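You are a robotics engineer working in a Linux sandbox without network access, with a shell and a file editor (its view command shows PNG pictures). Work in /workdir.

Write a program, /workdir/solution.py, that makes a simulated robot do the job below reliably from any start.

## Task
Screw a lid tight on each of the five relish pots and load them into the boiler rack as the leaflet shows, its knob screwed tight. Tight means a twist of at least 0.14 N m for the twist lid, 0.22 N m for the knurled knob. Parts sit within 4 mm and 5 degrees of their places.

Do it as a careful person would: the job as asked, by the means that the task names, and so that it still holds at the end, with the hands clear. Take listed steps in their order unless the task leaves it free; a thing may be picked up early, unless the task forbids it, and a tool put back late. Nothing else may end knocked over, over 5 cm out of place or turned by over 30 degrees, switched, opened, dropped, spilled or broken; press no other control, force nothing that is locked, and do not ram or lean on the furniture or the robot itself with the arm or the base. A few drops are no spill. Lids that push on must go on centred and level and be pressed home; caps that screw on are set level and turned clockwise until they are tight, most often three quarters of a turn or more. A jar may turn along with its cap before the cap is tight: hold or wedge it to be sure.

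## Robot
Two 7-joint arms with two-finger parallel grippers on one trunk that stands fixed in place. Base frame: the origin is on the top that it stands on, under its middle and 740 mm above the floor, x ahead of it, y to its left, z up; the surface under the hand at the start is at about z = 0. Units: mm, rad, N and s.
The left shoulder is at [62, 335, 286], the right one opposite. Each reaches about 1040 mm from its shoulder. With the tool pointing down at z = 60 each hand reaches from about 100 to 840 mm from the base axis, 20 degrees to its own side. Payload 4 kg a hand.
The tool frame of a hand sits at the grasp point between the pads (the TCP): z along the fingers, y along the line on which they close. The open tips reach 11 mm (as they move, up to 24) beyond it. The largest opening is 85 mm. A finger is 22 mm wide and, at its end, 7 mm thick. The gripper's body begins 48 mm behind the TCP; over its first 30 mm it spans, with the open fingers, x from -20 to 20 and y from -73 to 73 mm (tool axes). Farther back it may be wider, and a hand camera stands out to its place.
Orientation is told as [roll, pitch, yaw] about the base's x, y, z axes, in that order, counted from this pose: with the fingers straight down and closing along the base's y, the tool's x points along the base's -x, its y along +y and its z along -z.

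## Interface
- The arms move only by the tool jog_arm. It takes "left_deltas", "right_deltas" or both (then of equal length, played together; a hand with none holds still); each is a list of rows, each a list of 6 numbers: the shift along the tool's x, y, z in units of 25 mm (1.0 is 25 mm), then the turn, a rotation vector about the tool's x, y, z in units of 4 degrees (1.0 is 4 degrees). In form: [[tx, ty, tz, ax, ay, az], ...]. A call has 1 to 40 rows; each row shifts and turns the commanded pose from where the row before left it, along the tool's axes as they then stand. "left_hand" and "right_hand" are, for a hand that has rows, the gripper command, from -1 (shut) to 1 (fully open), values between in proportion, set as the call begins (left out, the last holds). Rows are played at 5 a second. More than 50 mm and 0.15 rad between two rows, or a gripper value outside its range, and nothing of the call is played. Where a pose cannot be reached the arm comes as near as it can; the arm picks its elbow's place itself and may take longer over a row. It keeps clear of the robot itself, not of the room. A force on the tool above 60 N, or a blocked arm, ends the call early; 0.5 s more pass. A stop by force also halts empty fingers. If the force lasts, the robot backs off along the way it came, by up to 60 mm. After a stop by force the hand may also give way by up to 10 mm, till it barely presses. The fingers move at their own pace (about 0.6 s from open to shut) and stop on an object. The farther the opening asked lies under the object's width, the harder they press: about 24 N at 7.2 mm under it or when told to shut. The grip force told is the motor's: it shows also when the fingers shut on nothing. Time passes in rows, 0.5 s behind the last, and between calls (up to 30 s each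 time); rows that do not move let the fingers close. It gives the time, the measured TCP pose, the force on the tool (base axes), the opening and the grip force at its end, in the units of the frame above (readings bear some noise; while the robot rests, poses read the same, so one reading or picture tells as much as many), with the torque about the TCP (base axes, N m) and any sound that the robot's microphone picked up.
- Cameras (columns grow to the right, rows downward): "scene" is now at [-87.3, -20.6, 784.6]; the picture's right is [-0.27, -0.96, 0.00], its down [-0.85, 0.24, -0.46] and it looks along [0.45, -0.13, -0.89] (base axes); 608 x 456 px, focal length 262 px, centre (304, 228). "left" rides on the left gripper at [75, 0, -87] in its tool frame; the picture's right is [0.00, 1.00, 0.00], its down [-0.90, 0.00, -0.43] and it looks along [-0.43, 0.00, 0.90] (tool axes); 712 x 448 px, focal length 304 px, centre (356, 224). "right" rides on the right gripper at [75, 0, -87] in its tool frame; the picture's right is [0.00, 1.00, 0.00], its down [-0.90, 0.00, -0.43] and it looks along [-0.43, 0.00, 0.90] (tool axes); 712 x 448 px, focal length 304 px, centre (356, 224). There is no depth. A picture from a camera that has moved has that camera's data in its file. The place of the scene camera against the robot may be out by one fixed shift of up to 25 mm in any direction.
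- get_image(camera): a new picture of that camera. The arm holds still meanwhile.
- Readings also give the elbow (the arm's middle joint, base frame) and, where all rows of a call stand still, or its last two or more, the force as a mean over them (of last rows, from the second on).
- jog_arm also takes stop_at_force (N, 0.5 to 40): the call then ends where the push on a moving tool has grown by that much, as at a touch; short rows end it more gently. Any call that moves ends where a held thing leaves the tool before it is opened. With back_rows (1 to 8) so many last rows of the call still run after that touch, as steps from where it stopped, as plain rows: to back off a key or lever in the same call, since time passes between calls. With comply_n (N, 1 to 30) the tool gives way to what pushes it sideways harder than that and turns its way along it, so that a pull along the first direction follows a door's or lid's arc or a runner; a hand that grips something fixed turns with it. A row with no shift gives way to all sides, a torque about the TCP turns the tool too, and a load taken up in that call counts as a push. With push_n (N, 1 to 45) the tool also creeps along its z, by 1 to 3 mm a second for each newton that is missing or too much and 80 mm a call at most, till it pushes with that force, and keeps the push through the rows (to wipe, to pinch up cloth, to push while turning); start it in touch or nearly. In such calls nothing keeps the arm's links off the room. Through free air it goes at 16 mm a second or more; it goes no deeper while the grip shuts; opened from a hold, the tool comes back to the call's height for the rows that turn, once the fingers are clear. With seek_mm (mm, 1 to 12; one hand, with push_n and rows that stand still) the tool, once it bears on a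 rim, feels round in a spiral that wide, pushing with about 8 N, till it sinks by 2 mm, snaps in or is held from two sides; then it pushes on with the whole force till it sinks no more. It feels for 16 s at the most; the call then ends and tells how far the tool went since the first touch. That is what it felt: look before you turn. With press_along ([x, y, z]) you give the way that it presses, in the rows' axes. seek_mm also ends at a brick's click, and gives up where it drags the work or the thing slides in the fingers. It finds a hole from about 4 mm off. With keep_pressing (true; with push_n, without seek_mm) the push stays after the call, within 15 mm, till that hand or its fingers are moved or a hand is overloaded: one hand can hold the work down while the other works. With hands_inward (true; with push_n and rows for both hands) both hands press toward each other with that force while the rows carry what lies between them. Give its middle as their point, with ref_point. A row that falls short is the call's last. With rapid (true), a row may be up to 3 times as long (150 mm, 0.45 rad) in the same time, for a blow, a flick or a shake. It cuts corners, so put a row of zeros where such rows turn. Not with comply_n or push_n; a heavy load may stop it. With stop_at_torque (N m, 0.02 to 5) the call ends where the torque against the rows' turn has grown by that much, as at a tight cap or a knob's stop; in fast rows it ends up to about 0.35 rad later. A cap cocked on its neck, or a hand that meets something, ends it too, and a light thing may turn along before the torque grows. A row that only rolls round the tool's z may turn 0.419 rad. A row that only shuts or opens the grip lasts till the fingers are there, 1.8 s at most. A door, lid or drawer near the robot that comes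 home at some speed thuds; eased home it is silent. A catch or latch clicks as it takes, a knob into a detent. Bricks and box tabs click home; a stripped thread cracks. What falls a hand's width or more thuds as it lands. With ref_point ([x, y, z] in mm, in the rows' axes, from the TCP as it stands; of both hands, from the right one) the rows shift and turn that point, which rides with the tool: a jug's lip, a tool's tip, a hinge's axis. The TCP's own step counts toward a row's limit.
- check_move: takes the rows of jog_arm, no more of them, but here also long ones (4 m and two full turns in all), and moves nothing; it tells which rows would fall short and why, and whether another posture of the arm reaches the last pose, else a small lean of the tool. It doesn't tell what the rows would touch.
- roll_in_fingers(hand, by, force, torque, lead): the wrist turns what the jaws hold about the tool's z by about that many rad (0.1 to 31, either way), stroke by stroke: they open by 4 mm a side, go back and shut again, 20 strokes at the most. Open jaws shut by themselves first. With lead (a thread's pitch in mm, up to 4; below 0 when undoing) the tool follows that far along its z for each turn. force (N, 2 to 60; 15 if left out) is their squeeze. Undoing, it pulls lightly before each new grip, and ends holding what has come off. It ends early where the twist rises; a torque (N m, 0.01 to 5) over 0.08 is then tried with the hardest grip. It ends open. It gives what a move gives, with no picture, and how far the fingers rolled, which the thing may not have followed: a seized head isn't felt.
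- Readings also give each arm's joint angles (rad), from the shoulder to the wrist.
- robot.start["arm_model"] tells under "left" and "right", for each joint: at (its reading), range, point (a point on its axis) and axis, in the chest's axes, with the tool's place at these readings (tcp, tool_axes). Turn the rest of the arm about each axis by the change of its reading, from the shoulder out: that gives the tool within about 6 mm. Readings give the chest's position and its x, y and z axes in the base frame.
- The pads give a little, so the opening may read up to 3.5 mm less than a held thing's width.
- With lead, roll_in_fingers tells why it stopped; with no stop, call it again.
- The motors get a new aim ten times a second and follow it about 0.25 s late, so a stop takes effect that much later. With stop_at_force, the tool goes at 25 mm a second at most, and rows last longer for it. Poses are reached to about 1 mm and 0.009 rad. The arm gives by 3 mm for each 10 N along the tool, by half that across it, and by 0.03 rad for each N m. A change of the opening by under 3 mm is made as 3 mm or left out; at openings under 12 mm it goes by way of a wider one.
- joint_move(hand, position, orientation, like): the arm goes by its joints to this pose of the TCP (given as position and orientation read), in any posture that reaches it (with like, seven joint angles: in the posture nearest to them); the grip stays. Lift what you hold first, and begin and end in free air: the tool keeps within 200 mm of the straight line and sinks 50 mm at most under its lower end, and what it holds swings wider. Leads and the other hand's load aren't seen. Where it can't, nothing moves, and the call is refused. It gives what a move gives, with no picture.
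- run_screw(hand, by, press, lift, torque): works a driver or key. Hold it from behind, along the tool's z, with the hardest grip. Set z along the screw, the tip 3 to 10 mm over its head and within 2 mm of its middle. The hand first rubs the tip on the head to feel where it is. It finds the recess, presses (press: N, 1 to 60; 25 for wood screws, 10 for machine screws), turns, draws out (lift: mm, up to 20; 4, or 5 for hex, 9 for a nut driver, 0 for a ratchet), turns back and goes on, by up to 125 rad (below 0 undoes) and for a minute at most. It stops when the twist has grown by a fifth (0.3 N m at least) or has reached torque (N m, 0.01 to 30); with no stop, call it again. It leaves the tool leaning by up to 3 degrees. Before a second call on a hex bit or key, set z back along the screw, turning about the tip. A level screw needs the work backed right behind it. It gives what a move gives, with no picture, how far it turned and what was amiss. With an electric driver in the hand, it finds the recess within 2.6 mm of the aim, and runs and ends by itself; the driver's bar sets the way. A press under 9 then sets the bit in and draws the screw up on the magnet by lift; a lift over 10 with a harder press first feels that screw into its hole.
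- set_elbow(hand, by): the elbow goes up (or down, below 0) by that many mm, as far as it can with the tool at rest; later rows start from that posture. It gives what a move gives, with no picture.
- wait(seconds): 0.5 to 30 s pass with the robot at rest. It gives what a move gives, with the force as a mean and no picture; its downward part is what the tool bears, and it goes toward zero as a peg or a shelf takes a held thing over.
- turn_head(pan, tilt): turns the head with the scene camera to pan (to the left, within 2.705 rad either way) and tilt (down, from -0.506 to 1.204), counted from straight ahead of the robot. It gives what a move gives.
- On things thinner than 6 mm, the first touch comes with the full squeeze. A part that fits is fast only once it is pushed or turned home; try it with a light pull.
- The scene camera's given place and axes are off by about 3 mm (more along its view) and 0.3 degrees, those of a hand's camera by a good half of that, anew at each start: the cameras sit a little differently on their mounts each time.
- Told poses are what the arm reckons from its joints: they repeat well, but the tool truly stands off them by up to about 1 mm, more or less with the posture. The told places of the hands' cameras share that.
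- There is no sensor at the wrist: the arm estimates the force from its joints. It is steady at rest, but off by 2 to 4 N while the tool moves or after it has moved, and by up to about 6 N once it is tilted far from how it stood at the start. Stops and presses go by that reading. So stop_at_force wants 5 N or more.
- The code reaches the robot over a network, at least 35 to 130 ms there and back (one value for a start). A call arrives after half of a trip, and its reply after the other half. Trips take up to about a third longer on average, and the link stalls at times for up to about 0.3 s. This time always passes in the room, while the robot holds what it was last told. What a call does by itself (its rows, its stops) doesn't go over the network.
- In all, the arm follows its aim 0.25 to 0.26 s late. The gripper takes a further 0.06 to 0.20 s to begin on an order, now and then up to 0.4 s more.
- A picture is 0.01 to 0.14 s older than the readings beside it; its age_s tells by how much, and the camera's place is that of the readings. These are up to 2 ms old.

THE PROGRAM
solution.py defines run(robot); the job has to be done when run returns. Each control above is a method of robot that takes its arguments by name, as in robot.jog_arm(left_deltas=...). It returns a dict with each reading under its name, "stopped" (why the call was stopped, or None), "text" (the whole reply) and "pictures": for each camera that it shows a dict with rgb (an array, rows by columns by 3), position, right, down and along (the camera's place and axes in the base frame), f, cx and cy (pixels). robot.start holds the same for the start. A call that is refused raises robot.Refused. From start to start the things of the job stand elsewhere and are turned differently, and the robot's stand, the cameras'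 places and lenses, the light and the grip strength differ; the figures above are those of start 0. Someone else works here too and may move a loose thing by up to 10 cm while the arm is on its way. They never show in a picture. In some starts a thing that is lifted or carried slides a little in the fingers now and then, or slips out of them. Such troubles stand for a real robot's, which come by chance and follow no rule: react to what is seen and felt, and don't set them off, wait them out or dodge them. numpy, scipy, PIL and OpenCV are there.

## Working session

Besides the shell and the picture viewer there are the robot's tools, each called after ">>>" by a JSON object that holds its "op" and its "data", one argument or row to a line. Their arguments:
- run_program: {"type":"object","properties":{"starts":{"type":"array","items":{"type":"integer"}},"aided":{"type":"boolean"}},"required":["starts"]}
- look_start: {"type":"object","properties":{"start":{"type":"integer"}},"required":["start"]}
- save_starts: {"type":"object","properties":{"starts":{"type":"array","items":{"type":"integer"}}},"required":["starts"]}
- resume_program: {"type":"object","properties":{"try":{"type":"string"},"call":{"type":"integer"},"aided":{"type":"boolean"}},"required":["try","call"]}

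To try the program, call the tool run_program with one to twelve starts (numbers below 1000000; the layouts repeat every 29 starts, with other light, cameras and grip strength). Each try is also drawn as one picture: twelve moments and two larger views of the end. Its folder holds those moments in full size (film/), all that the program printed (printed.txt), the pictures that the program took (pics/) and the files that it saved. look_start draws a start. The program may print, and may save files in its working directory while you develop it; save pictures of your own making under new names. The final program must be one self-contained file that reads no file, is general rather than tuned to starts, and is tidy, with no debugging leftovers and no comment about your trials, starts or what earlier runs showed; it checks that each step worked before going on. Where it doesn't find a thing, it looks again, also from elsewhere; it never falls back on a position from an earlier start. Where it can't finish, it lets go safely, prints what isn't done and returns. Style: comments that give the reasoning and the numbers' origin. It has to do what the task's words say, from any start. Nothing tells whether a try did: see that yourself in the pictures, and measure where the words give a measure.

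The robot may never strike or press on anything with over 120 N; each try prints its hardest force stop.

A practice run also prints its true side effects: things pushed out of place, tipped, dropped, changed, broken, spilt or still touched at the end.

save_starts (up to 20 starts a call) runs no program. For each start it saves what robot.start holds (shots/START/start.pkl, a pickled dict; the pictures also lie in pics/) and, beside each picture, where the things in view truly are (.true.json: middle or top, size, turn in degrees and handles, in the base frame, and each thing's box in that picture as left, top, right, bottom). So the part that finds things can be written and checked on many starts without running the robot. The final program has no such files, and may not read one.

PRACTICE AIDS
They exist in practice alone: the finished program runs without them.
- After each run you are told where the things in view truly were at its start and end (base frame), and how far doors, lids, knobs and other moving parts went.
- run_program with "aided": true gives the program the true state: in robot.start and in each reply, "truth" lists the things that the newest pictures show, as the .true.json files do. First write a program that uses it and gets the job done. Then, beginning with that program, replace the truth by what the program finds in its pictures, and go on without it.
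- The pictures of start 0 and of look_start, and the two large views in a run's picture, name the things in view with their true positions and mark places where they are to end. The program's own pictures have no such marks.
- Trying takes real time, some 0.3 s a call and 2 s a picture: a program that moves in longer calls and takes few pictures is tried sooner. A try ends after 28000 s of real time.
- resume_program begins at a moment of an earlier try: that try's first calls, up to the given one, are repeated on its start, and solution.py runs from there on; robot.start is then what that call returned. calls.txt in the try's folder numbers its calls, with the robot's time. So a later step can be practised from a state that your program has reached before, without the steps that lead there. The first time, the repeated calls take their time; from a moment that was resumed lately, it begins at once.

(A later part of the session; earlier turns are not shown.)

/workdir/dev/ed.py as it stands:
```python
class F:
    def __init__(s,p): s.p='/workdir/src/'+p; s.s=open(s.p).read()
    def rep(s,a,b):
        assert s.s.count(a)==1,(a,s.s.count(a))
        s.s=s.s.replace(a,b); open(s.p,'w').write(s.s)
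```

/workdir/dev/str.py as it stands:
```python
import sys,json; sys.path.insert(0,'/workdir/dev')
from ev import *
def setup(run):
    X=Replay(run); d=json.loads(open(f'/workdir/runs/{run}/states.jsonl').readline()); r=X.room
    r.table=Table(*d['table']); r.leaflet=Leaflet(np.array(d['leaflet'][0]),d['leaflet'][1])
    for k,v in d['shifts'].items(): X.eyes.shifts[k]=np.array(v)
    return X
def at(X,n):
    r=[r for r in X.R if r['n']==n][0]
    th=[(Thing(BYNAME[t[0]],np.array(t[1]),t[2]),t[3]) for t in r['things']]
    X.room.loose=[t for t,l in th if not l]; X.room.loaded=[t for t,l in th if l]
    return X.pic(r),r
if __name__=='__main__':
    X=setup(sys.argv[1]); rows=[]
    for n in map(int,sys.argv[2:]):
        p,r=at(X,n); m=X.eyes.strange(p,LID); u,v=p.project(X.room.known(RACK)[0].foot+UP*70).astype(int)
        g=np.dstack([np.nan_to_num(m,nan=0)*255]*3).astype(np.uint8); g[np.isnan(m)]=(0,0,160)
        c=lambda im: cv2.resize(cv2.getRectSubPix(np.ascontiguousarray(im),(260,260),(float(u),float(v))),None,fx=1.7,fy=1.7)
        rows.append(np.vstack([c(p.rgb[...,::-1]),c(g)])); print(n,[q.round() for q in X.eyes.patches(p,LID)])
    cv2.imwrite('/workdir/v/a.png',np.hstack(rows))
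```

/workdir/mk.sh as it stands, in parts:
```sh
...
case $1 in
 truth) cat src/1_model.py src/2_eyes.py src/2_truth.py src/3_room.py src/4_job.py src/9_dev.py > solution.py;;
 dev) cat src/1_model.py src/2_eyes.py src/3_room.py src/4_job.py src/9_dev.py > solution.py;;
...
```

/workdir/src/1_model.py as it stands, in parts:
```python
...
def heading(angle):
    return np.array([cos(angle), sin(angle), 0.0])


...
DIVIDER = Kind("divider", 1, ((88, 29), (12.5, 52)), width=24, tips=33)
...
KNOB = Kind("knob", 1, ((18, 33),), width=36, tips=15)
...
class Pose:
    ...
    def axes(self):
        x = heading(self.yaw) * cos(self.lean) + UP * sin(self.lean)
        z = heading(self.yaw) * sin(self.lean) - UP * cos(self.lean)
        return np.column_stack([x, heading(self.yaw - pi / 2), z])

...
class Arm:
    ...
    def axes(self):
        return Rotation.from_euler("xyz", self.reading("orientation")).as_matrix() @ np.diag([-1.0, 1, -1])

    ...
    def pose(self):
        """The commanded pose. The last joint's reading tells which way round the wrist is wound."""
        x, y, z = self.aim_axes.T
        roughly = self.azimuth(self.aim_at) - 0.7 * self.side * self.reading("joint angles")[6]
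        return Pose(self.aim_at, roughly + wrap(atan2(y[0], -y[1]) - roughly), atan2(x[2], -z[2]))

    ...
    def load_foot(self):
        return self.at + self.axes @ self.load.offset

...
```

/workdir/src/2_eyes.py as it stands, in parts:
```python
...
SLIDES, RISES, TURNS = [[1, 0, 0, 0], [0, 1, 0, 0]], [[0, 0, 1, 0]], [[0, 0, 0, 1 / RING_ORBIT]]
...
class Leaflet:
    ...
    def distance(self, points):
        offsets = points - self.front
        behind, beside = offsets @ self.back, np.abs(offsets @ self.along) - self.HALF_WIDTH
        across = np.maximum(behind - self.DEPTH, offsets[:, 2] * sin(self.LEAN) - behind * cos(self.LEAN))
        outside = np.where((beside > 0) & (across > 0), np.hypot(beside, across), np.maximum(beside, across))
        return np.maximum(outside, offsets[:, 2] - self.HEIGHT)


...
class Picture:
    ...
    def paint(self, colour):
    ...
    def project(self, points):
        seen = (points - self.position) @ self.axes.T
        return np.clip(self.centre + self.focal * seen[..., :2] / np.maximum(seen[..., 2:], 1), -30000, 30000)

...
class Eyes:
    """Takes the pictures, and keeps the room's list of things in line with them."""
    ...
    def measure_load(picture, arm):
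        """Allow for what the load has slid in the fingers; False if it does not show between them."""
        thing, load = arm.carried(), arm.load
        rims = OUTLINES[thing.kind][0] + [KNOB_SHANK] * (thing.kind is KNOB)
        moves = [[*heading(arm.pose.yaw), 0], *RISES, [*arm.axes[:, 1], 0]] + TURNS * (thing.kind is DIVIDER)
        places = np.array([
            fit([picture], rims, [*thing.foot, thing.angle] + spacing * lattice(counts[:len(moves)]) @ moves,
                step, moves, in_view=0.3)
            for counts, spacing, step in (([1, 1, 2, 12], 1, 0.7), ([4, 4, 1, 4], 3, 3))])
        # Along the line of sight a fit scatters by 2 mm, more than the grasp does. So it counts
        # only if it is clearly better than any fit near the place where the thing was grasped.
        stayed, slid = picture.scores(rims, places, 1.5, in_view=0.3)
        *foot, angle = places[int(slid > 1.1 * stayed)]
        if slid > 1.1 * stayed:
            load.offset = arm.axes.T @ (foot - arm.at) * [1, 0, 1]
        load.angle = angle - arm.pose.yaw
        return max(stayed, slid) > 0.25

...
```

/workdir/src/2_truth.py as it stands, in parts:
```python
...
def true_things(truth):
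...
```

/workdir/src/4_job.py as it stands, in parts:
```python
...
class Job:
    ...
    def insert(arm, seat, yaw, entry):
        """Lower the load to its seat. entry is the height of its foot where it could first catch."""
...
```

```bash
cd /workdir; python - <<'E'
import sys; sys.path.insert(0,'dev')
from ed import F
f=F('2_eyes.py')
f.rep('''        moves = [[*heading(arm.pose.yaw), 0], *RISES, [*arm.axes[:, 1], 0]] + TURNS * (thing.kind is DIVIDER)
''','''        # The knob's sides do not show against the black fingers, so its size tells nothing of its distance.
        forwards = heading(arm.pose.yaw) * (thing.kind is not KNOB)
        moves = [[*forwards, 0], *RISES, [*arm.axes[:, 1], 0]] + TURNS * (thing.kind is DIVIDER)
''')
E
cat > dev/kl.py <<'E'
import sys,json; sys.path.insert(0,'/workdir/dev')
from str import *
for k in range(200,212):
    X=setup(f'040_start{k}')
    for r in X.R:
        if r['load'] and r['load']['kind']=='knob':
            p,_=at(X,r['n']); f=X.arm.load_foot(); ok=Eyes.measure_load(p,X.arm)
            t=[t for t in true_things(r['truth']) if t.kind is KNOB]
            print(k,r['n'],ok,(X.arm.load_foot()-f).round(1),(X.arm.load_foot()-t[0].foot).round(1) if t else '')
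E
python dev/kl.py
python - <<'E'
import sys,json; sys.path.insert(0,'/workdir/dev')
from str import *
X=setup('040_start202')
for r in X.R:
    T=[t for t in r['truth'] if t['name']=='relish pot' and t['tilt']>20]
    if T: print(r['n'],r['cam'],r['step'],r['who'][-30:],np.round(np.linalg.norm(np.array(r['position'])-T[0]['centre'])),T[0]['centre'],T[0]['tilt'],T[0]['yaw'])
E
```

```text
200 525 True [0. 0. 0.] [-0.  -1.  -0.1]
201 556 True [0. 0. 0.] [-1.4  0.1  0.1]
203 540 True [0. 0. 0.] [ 0.5 -0.5 -0.3]
204 499 True [0. 0. 0.] [-2.2 -0.2  0.1]
205 668 True [0. 0. 0.] [-0.1 -0.2 -0.3]
206 590 True [0. 0. 0.] [0.4 0.1 0.1]
207 603 True [0. 0. 0.] [-0.3 -0.1  0.2]
208 543 True [0. 0. 0.] [0.3 0.5 0.4]
209 535 True [0. 0. 0.] [-0.3  1.2  0.1]
210 557 True [0. 0. 0.] [-0.4  0.2  0. ]
211 558 True [0. 0. 0.] [0.4 0.4 0.6]
115 right clearing up recover/look 263.0 [216.0, 10.0, 27.0] 90 -135.0
118 right clearing up r/take_stock/look_at_rack/look 435.0 [216.0, 10.0, 27.0] 90 -135.0
121 right fetching the pots fetch_pot/fetch/pick/look 437.0 [216.0, 10.0, 27.0] 90 -135.0
123 right fetching the pots fetch_pot/fetch/pick/look 398.0 [216.0, 10.0, 27.0] 90 -135.0
130 right seating a pot at_pot/bring/look_at_rack/look 397.0 [216.0, 10.0, 27.0] 90 -135.0
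138 right seating a pot at_pot/leave/look_at_rack/look 391.0 [216.0, 10.0, 27.0] 90 -135.0
141 right fetching the pots fetch_pot/fetch/pick/look 332.0 [216.0, 10.0, 27.0] 90 -135.0
145 right fetching the pots fetch_pot/fetch/pick/look 280.0 [216.0, 10.0, 27.0] 90 -135.0
151 right seating a pot at_pot/bring/look_at_rack/look 396.0 [216.0, 10.0, 27.0] 90 -135.0
156 right seating a pot at_pot/leave/look_at_rack/look 391.0 [216.0, 10.0, 27.0] 90 -135.0
159 right fetching the pots fetch_pot/fetch/pick/look 279.0 [216.0, 10.0, 27.0] 90 -135.0
163 right fetching the pots fetch_pot/fetch/pick/look 214.0 [216.0, 10.0, 27.0] 90 -135.0
169 right seating a pot at_pot/bring/look_at_rack/look 378.0 [216.0, 10.0, 27.0] 90 -135.0
177 right seating a pot at_pot/leave/look_at_rack/look 374.0 [216.0, 10.0, 27.0] 90 -135.0
179 scene fetching the pots t/fetch/search/views/from_head 819.0 [216.0, 10.0, 27.0] 90 -135.0
181 scene fetching the pots t/fetch/search/views/from_head 818.0 [216.0, 10.0, 27.0] 90 -135.0
183 scene fetching the pots t/fetch/search/views/from_head 813.0 [216.0, 10.0, 27.0] 90 -135.0
189 left fetching the pots ch_pot/fetch/search/views/look 449.0 [216.0, 10.0, 27.0] 90 -135.0
195 right fetching the pots ch_pot/fetch/search/views/look 450.0 [216.0, 10.0, 27.0] 90 -135.0
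198 right fetching the pots ch_pot/fetch/search/views/look 756.0 [216.0, 10.0, 27.0] 90 -135.0
203 left fetching the pots ch_pot/fetch/search/views/look 563.0 [216.0, 10.0, 27.0] 90 -135.0
208 right fetching the pots ch_pot/fetch/search/views/look 571.0 [216.0, 10.0, 27.0] 90 -135.0
215 left fetching the pots ch_pot/fetch/search/views/look 423.0 [216.0, 10.0, 27.0] 90 -135.0
222 right fetching the pots ch_pot/fetch/search/views/look 415.0 [216.0, 10.0, 27.0] 90 -135.0
228 left fetching the pots ch_pot/fetch/search/views/look 535.0 [216.0, 10.0, 27.0] 90 -135.0
234 right fetching the pots ch_pot/fetch/search/views/look 533.0 [216.0, 10.0, 27.0] 90 -135.0
237 right fetching the pots ch_pot/fetch/search/views/look 866.0 [216.0, 10.0, 27.0] 90 -135.0
243 left fetching the pots ch_pot/fetch/search/views/look 658.0 [216.0, 10.0, 27.0] 90 -135.0
249 right fetching the pots ch_pot/fetch/search/views/look 664.0 [216.0, 10.0, 27.0] 90 -135.0
259 left fetching the pots ch_pot/fetch/search/views/look 505.0 [216.0, 10.0, 27.0] 90 -135.0
267 right fetching the pots ch_pot/fetch/search/views/look 492.0 [216.0, 10.0, 27.0] 90 -135.0
270 right fetching the pots ch_pot/fetch/search/views/look 422.0 [216.0, 10.0, 27.0] 90 -135.0
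273 right fetching the pots ch_pot/fetch/search/views/look 666.0 [216.0, 10.0, 27.0] 90 -135.0
276 right fetching the pots ch_pot/fetch/search/views/look 517.0 [216.0, 10.0, 27.0] 90 -135.0
279 right fetching the pots ch_pot/fetch/search/views/look 394.0 [216.0, 10.0, 27.0] 90 -135.0
286 left fetching the pots ch_pot/fetch/search/views/look 614.0 [216.0, 10.0, 27.0] 90 -135.0
293 right fetching the pots ch_pot/fetch/search/views/look 609.0 [216.0, 10.0, 27.0] 90 -135.0
296 right fetching the pots ch_pot/fetch/search/views/look 964.0 [216.0, 10.0, 27.0] 90 -135.0
302 left fetching the pots ch_pot/fetch/search/views/look 744.0 [216.0, 10.0, 27.0] 90 -135.0
308 right fetching the pots ch_pot/fetch/search/views/look 748.0 [216.0, 10.0, 27.0] 90 -135.0
316 left fetching the pots ch_pot/fetch/search/views/look 583.0 [216.0, 10.0, 27.0] 90 -135.0
318 left clearing up recover/look 583.0 [216.0, 10.0, 27.0] 90 -135.0
326 right clearing up r/take_stock/look_at_rack/look 435.0 [216.0, 10.0, 27.0] 90 -135.0
328 scene fetching the pots t/fetch/search/views/from_head 819.0 [216.0, 10.0, 27.0] 90 -135.0
330 scene fetching the pots t/fetch/search/views/from_head 818.0 [216.0, 10.0, 27.0] 90 -135.0
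332 scene fetching the pots t/fetch/search/views/from_head 813.0 [216.0, 10.0, 27.0] 90 -135.0
338 left fetching the pots ch_pot/fetch/search/views/look 450.0 [216.0, 10.0, 27.0] 90 -135.0
344 right fetching the pots ch_pot/fetch/search/views/look 448.0 [216.0, 10.0, 27.0] 90 -135.0
347 right fetching the pots ch_pot/fetch/search/views/look 756.0 [216.0, 10.0, 27.0] 90 -135.0
352 left fetching the pots ch_pot/fetch/search/views/look 564.0 [216.0, 10.0, 27.0] 90 -135.0
357 right fetching the pots ch_pot/fetch/search/views/look 571.0 [216.0, 10.0, 27.0] 90 -135.0
365 left fetching the pots ch_pot/fetch/search/views/look 421.0 [216.0, 10.0, 27.0] 90 -135.0
372 right fetching the pots ch_pot/fetch/search/views/look 413.0 [216.0, 10.0, 27.0] 90 -135.0
378 left fetching the pots ch_pot/fetch/search/views/look 535.0 [216.0, 10.0, 27.0] 90 -135.0
384 right fetching the pots ch_pot/fetch/search/views/look 531.0 [216.0, 10.0, 27.0] 90 -135.0
387 right fetching the pots ch_pot/fetch/search/views/look 868.0 [216.0, 10.0, 27.0] 90 -135.0
393 left fetching the pots ch_pot/fetch/search/views/look 658.0 [216.0, 10.0, 27.0] 90 -135.0
399 right fetching the pots ch_pot/fetch/search/views/look 664.0 [216.0, 10.0, 27.0] 90 -135.0
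409 left fetching the pots ch_pot/fetch/search/views/look 504.0 [216.0, 10.0, 27.0] 90 -135.0
417 right fetching the pots ch_pot/fetch/search/views/look 493.0 [216.0, 10.0, 27.0] 90 -135.0
420 right fetching the pots ch_pot/fetch/search/views/look 422.0 [216.0, 10.0, 27.0] 90 -135.0
423 right fetching the pots ch_pot/fetch/search/views/look 665.0 [216.0, 10.0, 27.0] 90 -135.0
426 right fetching the pots ch_pot/fetch/search/views/look 517.0 [216.0, 10.0, 27.0] 90 -135.0
429 right fetching the pots ch_pot/fetch/search/views/look 395.0 [216.0, 10.0, 27.0] 90 -135.0
436 left fetching the pots ch_pot/fetch/search/views/look 615.0 [216.0, 10.0, 27.0] 90 -135.0
443 right fetching the pots ch_pot/fetch/search/views/look 608.0 [216.0, 10.0, 27.0] 90 -135.0
446 right fetching the pots ch_pot/fetch/search/views/look 965.0 [216.0, 10.0, 27.0] 90 -135.0
452 left fetching the pots ch_pot/fetch/search/views/look 743.0 [216.0, 10.0, 27.0] 90 -135.0
458 right fetching the pots ch_pot/fetch/search/views/look 747.0 [216.0, 10.0, 27.0] 90 -135.0
466 left fetching the pots ch_pot/fetch/search/views/look 583.0 [216.0, 10.0, 27.0] 90 -135.0
468 left clearing up recover/look 583.0 [216.0, 10.0, 27.0] 90 -135.0
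476 right clearing up r/take_stock/look_at_rack/look 434.0 [216.0, 10.0, 27.0] 90 -135.0
478 scene fetching the pots t/fetch/search/views/from_head 819.0 [216.0, 10.0, 27.0] 90 -135.0
480 scene fetching the pots t/fetch/search/views/from_head 818.0 [216.0, 10.0, 27.0] 90 -135.0
482 scene fetching the pots t/fetch/search/views/from_head 813.0 [216.0, 10.0, 27.0] 90 -135.0
488 left fetching the pots ch_pot/fetch/search/views/look 450.0 [216.0, 10.0, 27.0] 90 -135.0
494 right fetching the pots ch_pot/fetch/search/views/look 450.0 [216.0, 10.0, 27.0] 90 -135.0
497 right fetching the pots ch_pot/fetch/search/views/look 756.0 [216.0, 10.0, 27.0] 90 -135.0
502 left fetching the pots ch_pot/fetch/search/views/look 563.0 [216.0, 10.0, 27.0] 90 -135.0
507 right fetching the pots ch_pot/fetch/search/views/look 570.0 [216.0, 10.0, 27.0] 90 -135.0
515 left fetching the pots ch_pot/fetch/search/views/look 422.0 [216.0, 10.0, 27.0] 90 -135.0
523 right fetching the pots ch_pot/fetch/search/views/look 415.0 [216.0, 10.0, 27.0] 90 -135.0
529 left fetching the pots ch_pot/fetch/search/views/look 535.0 [216.0, 10.0, 27.0] 90 -135.0
535 right fetching the pots ch_pot/fetch/search/views/look 532.0 [216.0, 10.0, 27.0] 90 -135.0
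538 right fetching the pots ch_pot/fetch/search/views/look 867.0 [216.0, 10.0, 27.0] 90 -135.0
544 left fetching the pots ch_pot/fetch/search/views/look 658.0 [216.0, 10.0, 27.0] 90 -135.0
550 right fetching the pots ch_pot/fetch/search/views/look 663.0 [216.0, 10.0, 27.0] 90 -135.0
560 left fetching the pots ch_pot/fetch/search/views/look 504.0 [216.0, 10.0, 27.0] 90 -135.0
568 right fetching the pots ch_pot/fetch/search/views/look 494.0 [216.0, 10.0, 27.0] 90 -135.0
571 right fetching the pots ch_pot/fetch/search/views/look 422.0 [216.0, 10.0, 27.0] 90 -135.0
574 right fetching the pots ch_pot/fetch/search/views/look 664.0 [216.0, 10.0, 27.0] 90 -135.0
577 right fetching the pots ch_pot/fetch/search/views/look 517.0 [216.0, 10.0, 27.0] 90 -135.0
580 right fetching the pots ch_pot/fetch/search/views/look 396.0 [216.0, 10.0, 27.0] 90 -135.0
587 left fetching the pots ch_pot/fetch/search/views/look 615.0 [216.0, 10.0, 27.0] 90 -135.0
594 right fetching the pots ch_pot/fetch/search/views/look 610.0 [216.0, 10.0, 27.0] 90 -135.0
597 right fetching the pots ch_pot/fetch/search/views/look 963.0 [216.0, 10.0, 27.0] 90 -135.0
603 left fetching the pots ch_pot/fetch/search/views/look 743.0 [216.0, 10.0, 27.0] 90 -135.0
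609 right fetching the pots ch_pot/fetch/search/views/look 748.0 [216.0, 10.0, 27.0] 90 -135.0
617 left fetching the pots ch_pot/fetch/search/views/look 583.0 [216.0, 10.0, 27.0] 90 -135.0
619 left clearing up recover/look 583.0 [216.0, 10.0, 27.0] 90 -135.0
627 right clearing up r/take_stock/look_at_rack/look 435.0 [216.0, 10.0, 27.0] 90 -135.0
629 scene fetching the pots t/fetch/search/views/from_head 819.0 [216.0, 10.0, 27.0] 90 -135.0
631 scene fetching the pots t/fetch/search/views/from_head 818.0 [216.0, 10.0, 27.0] 90 -135.0
633 scene fetching the pots t/fetch/search/views/from_head 813.0 [216.0, 10.0, 27.0] 90 -135.0
639 left fetching the pots ch_pot/fetch/search/views/look 449.0 [216.0, 10.0, 27.0] 90 -135.0
645 right fetching the pots ch_pot/fetch/search/views/look 450.0 [216.0, 10.0, 27.0] 90 -135.0
648 right fetching the pots ch_pot/fetch/search/views/look 756.0 [216.0, 10.0, 27.0] 90 -135.0
653 left fetching the pots ch_pot/fetch/search/views/look 563.0 [216.0, 10.0, 27.0] 90 -135.0
658 right fetching the pots ch_pot/fetch/search/views/look 571.0 [216.0, 10.0, 27.0] 90 -135.0
666 left fetching the pots ch_pot/fetch/search/views/look 421.0 [216.0, 10.0, 27.0] 90 -135.0
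673 right fetching the pots ch_pot/fetch/search/views/look 415.0 [216.0, 10.0, 27.0] 90 -135.0
679 left fetching the pots ch_pot/fetch/search/views/look 535.0 [216.0, 10.0, 27.0] 90 -135.0
685 right fetching the pots ch_pot/fetch/search/views/look 532.0 [216.0, 10.0, 27.0] 90 -135.0
688 right fetching the pots ch_pot/fetch/search/views/look 868.0 [216.0, 10.0, 27.0] 90 -135.0
694 left fetching the pots ch_pot/fetch/search/views/look 658.0 [216.0, 10.0, 27.0] 90 -135.0
700 right fetching the pots ch_pot/fetch/search/views/look 663.0 [216.0, 10.0, 27.0] 90 -135.0
710 left fetching the pots ch_pot/fetch/search/views/look 506.0 [216.0, 10.0, 27.0] 90 -135.0
719 right fetching the pots ch_pot/fetch/search/views/look 493.0 [216.0, 10.0, 27.0] 90 -135.0
722 right fetching the pots ch_pot/fetch/search/views/look 421.0 [216.0, 10.0, 27.0] 90 -135.0
725 right fetching the pots ch_pot/fetch/search/views/look 665.0 [216.0, 10.0, 27.0] 90 -135.0
728 right fetching the pots ch_pot/fetch/search/views/look 516.0 [216.0, 10.0, 27.0] 90 -135.0
731 right fetching the pots ch_pot/fetch/search/views/look 394.0 [216.0, 10.0, 27.0] 90 -135.0
738 left fetching the pots ch_pot/fetch/search/views/look 615.0 [216.0, 10.0, 27.0] 90 -135.0
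745 right fetching the pots ch_pot/fetch/search/views/look 608.0 [216.0, 10.0, 27.0] 90 -135.0
748 right fetching the pots ch_pot/fetch/search/views/look 964.0 [216.0, 10.0, 27.0] 90 -135.0
754 left fetching the pots ch_pot/fetch/search/views/look 743.0 [216.0, 10.0, 27.0] 90 -135.0
760 right fetching the pots ch_pot/fetch/search/views/look 748.0 [216.0, 10.0, 27.0] 90 -135.0
768 left fetching the pots ch_pot/fetch/search/views/look 583.0 [216.0, 10.0, 27.0] 90 -135.0
770 left clearing up recover/look 583.0 [216.0, 10.0, 27.0] 90 -135.0
778 right clearing up r/take_stock/look_at_rack/look 434.0 [216.0, 10.0, 27.0] 90 -135.0
780 scene fetching the pots t/fetch/search/views/from_head 819.0 [216.0, 10.0, 27.0] 90 -135.0
782 scene fetching the pots t/fetch/search/views/from_head 818.0 [216.0, 10.0, 27.0] 90 -135.0
784 scene fetching the pots t/fetch/search/views/from_head 813.0 [216.0, 10.0, 27.0] 90 -135.0
790 left fetching the pots ch_pot/fetch/search/views/look 449.0 [216.0, 10.0, 27.0] 90 -135.0
796 right fetching the pots ch_pot/fetch/search/views/look 449.0 [216.0, 10.0, 27.0] 90 -135.0
799 right fetching the pots ch_pot/fetch/search/views/look 756.0 [216.0, 10.0, 27.0] 90 -135.0
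804 left fetching the pots ch_pot/fetch/search/views/look 563.0 [216.0, 10.0, 27.0] 90 -135.0
809 right fetching the pots ch_pot/fetch/search/views/look 571.0 [216.0, 10.0, 27.0] 90 -135.0
818 left fetching the pots ch_pot/fetch/search/views/look 421.0 [216.0, 10.0, 27.0] 90 -135.0
825 right fetching the pots ch_pot/fetch/search/views/look 414.0 [216.0, 10.0, 27.0] 90 -135.0
831 left fetching the pots ch_pot/fetch/search/views/look 534.0 [216.0, 10.0, 27.0] 90 -135.0
837 right fetching the pots ch_pot/fetch/search/views/look 531.0 [216.0, 10.0, 27.0] 90 -135.0
840 right fetching the pots ch_pot/fetch/search/views/look 868.0 [216.0, 10.0, 27.0] 90 -135.0
846 left fetching the pots ch_pot/fetch/search/views/look 657.0 [216.0, 10.0, 27.0] 90 -135.0
852 right fetching the pots ch_pot/fetch/search/views/look 664.0 [216.0, 10.0, 27.0] 90 -135.0
862 left fetching the pots ch_pot/fetch/search/views/look 505.0 [216.0, 10.0, 27.0] 90 -135.0
870 right fetching the pots ch_pot/fetch/search/views/look 493.0 [216.0, 10.0, 27.0] 90 -135.0
873 right fetching the pots ch_pot/fetch/search/views/look 422.0 [216.0, 10.0, 27.0] 90 -135.0
876 right fetching the pots ch_pot/fetch/search/views/look 665.0 [216.0, 10.0, 27.0] 90 -135.0
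879 right fetching the pots ch_pot/fetch/search/views/look 517.0 [216.0, 10.0, 27.0] 90 -135.0
882 right fetching the pots ch_pot/fetch/search/views/look 395.0 [216.0, 10.0, 27.0] 90 -135.0
889 left fetching the pots ch_pot/fetch/search/views/look 614.0 [216.0, 10.0, 27.0] 90 -135.0
896 right fetching the pots ch_pot/fetch/search/views/look 611.0 [216.0, 10.0, 27.0] 90 -135.0
899 right fetching the pots ch_pot/fetch/search/views/look 964.0 [216.0, 10.0, 27.0] 90 -135.0
905 left fetching the pots ch_pot/fetch/search/views/look 743.0 [216.0, 10.0, 27.0] 90 -135.0
911 right fetching the pots ch_pot/fetch/search/views/look 748.0 [216.0, 10.0, 27.0] 90 -135.0
920 left fetching the pots ch_pot/fetch/search/views/look 583.0 [216.0, 10.0, 27.0] 90 -135.0
922 left clearing up recover/look 584.0 [216.0, 10.0, 27.0] 90 -135.0
930 right clearing up r/take_stock/look_at_rack/look 435.0 [216.0, 10.0, 27.0] 90 -135.0
932 scene fetching the pots t/fetch/search/views/from_head 819.0 [216.0, 10.0, 27.0] 90 -135.0
934 scene fetching the pots t/fetch/search/views/from_head 818.0 [216.0, 10.0, 27.0] 90 -135.0
936 scene fetching the pots t/fetch/search/views/from_head 813.0 [216.0, 10.0, 27.0] 90 -135.0
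942 left fetching the pots ch_pot/fetch/search/views/look 450.0 [216.0, 10.0, 27.0] 90 -135.0
948 right fetching the pots ch_pot/fetch/search/views/look 450.0 [216.0, 10.0, 27.0] 90 -135.0
951 right fetching the pots ch_pot/fetch/search/views/look 756.0 [216.0, 10.0, 27.0] 90 -135.0
956 left fetching the pots ch_pot/fetch/search/views/look 563.0 [216.0, 10.0, 27.0] 90 -135.0
961 right fetching the pots ch_pot/fetch/search/views/look 571.0 [216.0, 10.0, 27.0] 90 -135.0
970 left fetching the pots ch_pot/fetch/search/views/look 421.0 [216.0, 10.0, 27.0] 90 -135.0
977 right fetching the pots ch_pot/fetch/search/views/look 416.0 [216.0, 10.0, 27.0] 90 -135.0
983 left fetching the pots ch_pot/fetch/search/views/look 535.0 [216.0, 10.0, 27.0] 90 -135.0
989 right fetching the pots ch_pot/fetch/search/views/look 533.0 [216.0, 10.0, 27.0] 90 -135.0
992 right fetching the pots ch_pot/fetch/search/views/look 868.0 [216.0, 10.0, 27.0] 90 -135.0
998 left fetching the pots ch_pot/fetch/search/views/look 658.0 [216.0, 10.0, 27.0] 90 -135.0
1004 right fetching the pots ch_pot/fetch/search/views/look 665.0 [216.0, 10.0, 27.0] 90 -135.0
1014 left fetching the pots ch_pot/fetch/search/views/look 505.0 [216.0, 10.0, 27.0] 90 -135.0
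1023 right fetching the pots ch_pot/fetch/search/views/look 494.0 [216.0, 10.0, 27.0] 90 -135.0
1026 right fetching the pots ch_pot/fetch/search/views/look 421.0 [216.0, 10.0, 27.0] 90 -135.0
1029 right fetching the pots ch_pot/fetch/search/views/look 664.0 [216.0, 10.0, 27.0] 90 -135.0
1032 right fetching the pots ch_pot/fetch/search/views/look 516.0 [216.0, 10.0, 27.0] 90 -135.0
1035 right fetching the pots ch_pot/fetch/search/views/look 395.0 [216.0, 10.0, 27.0] 90 -135.0
1042 left fetching the pots ch_pot/fetch/search/views/look 615.0 [216.0, 10.0, 27.0] 90 -135.0
1049 right fetching the pots ch_pot/fetch/search/views/look 608.0 [216.0, 10.0, 27.0] 90 -135.0
1052 right fetching the pots ch_pot/fetch/search/views/look 965.0 [216.0, 10.0, 27.0] 90 -135.0
1058 left fetching the pots ch_pot/fetch/search/views/look 743.0 [216.0, 10.0, 27.0] 90 -135.0
1064 right fetching the pots ch_pot/fetch/search/views/look 748.0 [216.0, 10.0, 27.0] 90 -135.0
1072 left fetching the pots ch_pot/fetch/search/views/look 583.0 [216.0, 10.0, 27.0] 90 -135.0
1074 left clearing up recover/look 583.0 [216.0, 10.0, 27.0] 90 -135.0
1082 right clearing up r/take_stock/look_at_rack/look 434.0 [216.0, 10.0, 27.0] 90 -135.0
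1084 scene fetching the pots t/fetch/search/views/from_head 819.0 [216.0, 10.0, 27.0] 90 -135.0
1086 scene fetching the pots t/fetch/search/views/from_head 818.0 [216.0, 10.0, 27.0] 90 -135.0
1088 scene fetching the pots t/fetch/search/views/from_head 813.0 [216.0, 10.0, 27.0] 90 -135.0
1094 left fetching the pots ch_pot/fetch/search/views/look 449.0 [216.0, 10.0, 27.0] 90 -135.0
1100 right fetching the pots ch_pot/fetch/search/views/look 449.0 [216.0, 10.0, 27.0] 90 -135.0
1103 right fetching the pots ch_pot/fetch/search/views/look 756.0 [216.0, 10.0, 27.0] 90 -135.0
1108 left fetching the pots ch_pot/fetch/search/views/look 562.0 [216.0, 10.0, 27.0] 90 -135.0
1113 right fetching the pots ch_pot/fetch/search/views/look 570.0 [216.0, 10.0, 27.0] 90 -135.0
1122 left fetching the pots ch_pot/fetch/search/views/look 422.0 [216.0, 10.0, 27.0] 90 -135.0
1129 right fetching the pots ch_pot/fetch/search/views/look 413.0 [216.0, 10.0, 27.0] 90 -135.0
1135 left fetching the pots ch_pot/fetch/search/views/look 535.0 [216.0, 10.0, 27.0] 90 -135.0
1141 right fetching the pots ch_pot/fetch/search/views/look 530.0 [216.0, 10.0, 27.0] 90 -135.0
1144 right fetching the pots ch_pot/fetch/search/views/look 867.0 [216.0, 10.0, 27.0] 90 -135.0
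1150 left fetching the pots ch_pot/fetch/search/views/look 657.0 [216.0, 10.0, 27.0] 90 -135.0
1156 right fetching the pots ch_pot/fetch/search/views/look 664.0 [216.0, 10.0, 27.0] 90 -135.0
1166 left fetching the pots ch_pot/fetch/search/views/look 504.0 [216.0, 10.0, 27.0] 90 -135.0
1174 right fetching the pots ch_pot/fetch/search/views/look 494.0 [216.0, 10.0, 27.0] 90 -135.0
1177 right fetching the pots ch_pot/fetch/search/views/look 422.0 [216.0, 10.0, 27.0] 90 -135.0
1180 right fetching the pots ch_pot/fetch/search/views/look 665.0 [216.0, 10.0, 27.0] 90 -135.0
1183 right fetching the pots ch_pot/fetch/search/views/look 516.0 [216.0, 10.0, 27.0] 90 -135.0
1186 right fetching the pots ch_pot/fetch/search/views/look 395.0 [216.0, 10.0, 27.0] 90 -135.0
1193 left fetching the pots ch_pot/fetch/search/views/look 614.0 [216.0, 10.0, 27.0] 90 -135.0
1200 right fetching the pots ch_pot/fetch/search/views/look 608.0 [216.0, 10.0, 27.0] 90 -135.0
1203 right fetching the pots ch_pot/fetch/search/views/look 964.0 [216.0, 10.0, 27.0] 90 -135.0
1209 left fetching the pots ch_pot/fetch/search/views/look 743.0 [216.0, 10.0, 27.0] 90 -135.0
1215 right fetching the pots ch_pot/fetch/search/views/look 748.0 [216.0, 10.0, 27.0] 90 -135.0
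1224 left fetching the pots ch_pot/fetch/search/views/look 583.0 [216.0, 10.0, 27.0] 90 -135.0
1226 left clearing up recover/look 583.0 [216.0, 10.0, 27.0] 90 -135.0
1234 right clearing up r/take_stock/look_at_rack/look 434.0 [216.0, 10.0, 27.0] 90 -135.0
1236 scene fetching the pots t/fetch/search/views/from_head 819.0 [216.0, 10.0, 27.0] 90 -135.0
1238 scene fetching the pots t/fetch/search/views/from_head 818.0 [216.0, 10.0, 27.0] 90 -135.0
1240 scene fetching the pots t/fetch/search/views/from_head 813.0 [216.0, 10.0, 27.0] 90 -135.0
1246 left fetching the pots ch_pot/fetch/search/views/look 450.0 [216.0, 10.0, 27.0] 90 -135.0
1252 right fetching the pots ch_pot/fetch/search/views/look 450.0 [216.0, 10.0, 27.0] 90 -135.0
1255 right fetching the pots ch_pot/fetch/search/views/look 756.0 [216.0, 10.0, 27.0] 90 -135.0
1260 left fetching the pots ch_pot/fetch/search/views/look 563.0 [216.0, 10.0, 27.0] 90 -135.0
1265 right fetching the pots ch_pot/fetch/search/views/look 571.0 [216.0, 10.0, 27.0] 90 -135.0
1274 left fetching the pots ch_pot/fetch/search/views/look 421.0 [216.0, 10.0, 27.0] 90 -135.0
1281 right fetching the pots ch_pot/fetch/search/views/look 414.0 [216.0, 10.0, 27.0] 90 -135.0
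1287 left fetching the pots ch_pot/fetch/search/views/look 535.0 [216.0, 10.0, 27.0] 90 -135.0
1293 right fetching the pots ch_pot/fetch/search/views/look 532.0 [216.0, 10.0, 27.0] 90 -135.0
1296 right fetching the pots ch_pot/fetch/search/views/look 868.0 [216.0, 10.0, 27.0] 90 -135.0
1302 left fetching the pots ch_pot/fetch/search/views/look 658.0 [216.0, 10.0, 27.0] 90 -135.0
1308 right fetching the pots ch_pot/fetch/search/views/look 663.0 [216.0, 10.0, 27.0] 90 -135.0
1318 left fetching the pots ch_pot/fetch/search/views/look 505.0 [216.0, 10.0, 27.0] 90 -135.0
1326 right fetching the pots ch_pot/fetch/search/views/look 494.0 [216.0, 10.0, 27.0] 90 -135.0
1329 right fetching the pots ch_pot/fetch/search/views/look 422.0 [216.0, 10.0, 27.0] 90 -135.0
1332 right fetching the pots ch_pot/fetch/search/views/look 665.0 [216.0, 10.0, 27.0] 90 -135.0
1335 right fetching the pots ch_pot/fetch/search/views/look 516.0 [216.0, 10.0, 27.0] 90 -135.0
1338 right fetching the pots ch_pot/fetch/search/views/look 394.0 [216.0, 10.0, 27.0] 90 -135.0
1345 left fetching the pots ch_pot/fetch/search/views/look 614.0 [216.0, 10.0, 27.0] 90 -135.0
1352 right fetching the pots ch_pot/fetch/search/views/look 609.0 [216.0, 10.0, 27.0] 90 -135.0
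1355 right fetching the pots ch_pot/fetch/search/views/look 964.0 [216.0, 10.0, 27.0] 90 -135.0
1361 left fetching the pots ch_pot/fetch/search/views/look 743.0 [216.0, 10.0, 27.0] 90 -135.0
1367 right fetching the pots ch_pot/fetch/search/views/look 748.0 [216.0, 10.0, 27.0] 90 -135.0
1377 left fetching the pots ch_pot/fetch/search/views/look 584.0 [216.0, 10.0, 27.0] 90 -135.0
1379 left clearing up recover/look 584.0 [216.0, 10.0, 27.0] 90 -135.0
1387 right clearing up r/take_stock/look_at_rack/look 435.0 [216.0, 10.0, 27.0] 90 -135.0
```

```bash
cd /workdir; python - <<'E'
import sys,json; sys.path.insert(0,'/workdir/dev')
from str import *
X=setup('040_start202'); cols=[]
for n in (115,145,159,163):
    p,r=at(X,n); u,v=p.project(np.array([216,10,27.]))
    c=lambda im: cv2.resize(cv2.getRectSubPix(np.ascontiguousarray(im),(150,130),(float(u),float(v))),None,fx=2.2,fy=2.2)
    g=lambda m: np.dstack([np.clip(np.nan_to_num(m),0,1)*255]*3).astype(np.uint8)
    cols.append(np.vstack([c(p.rgb[...,::-1]),c(g(p.paint('relish')))]))
cv2.imwrite('/workdir/v/a.png',np.hstack(cols))
E
```

```text
(no output)
```

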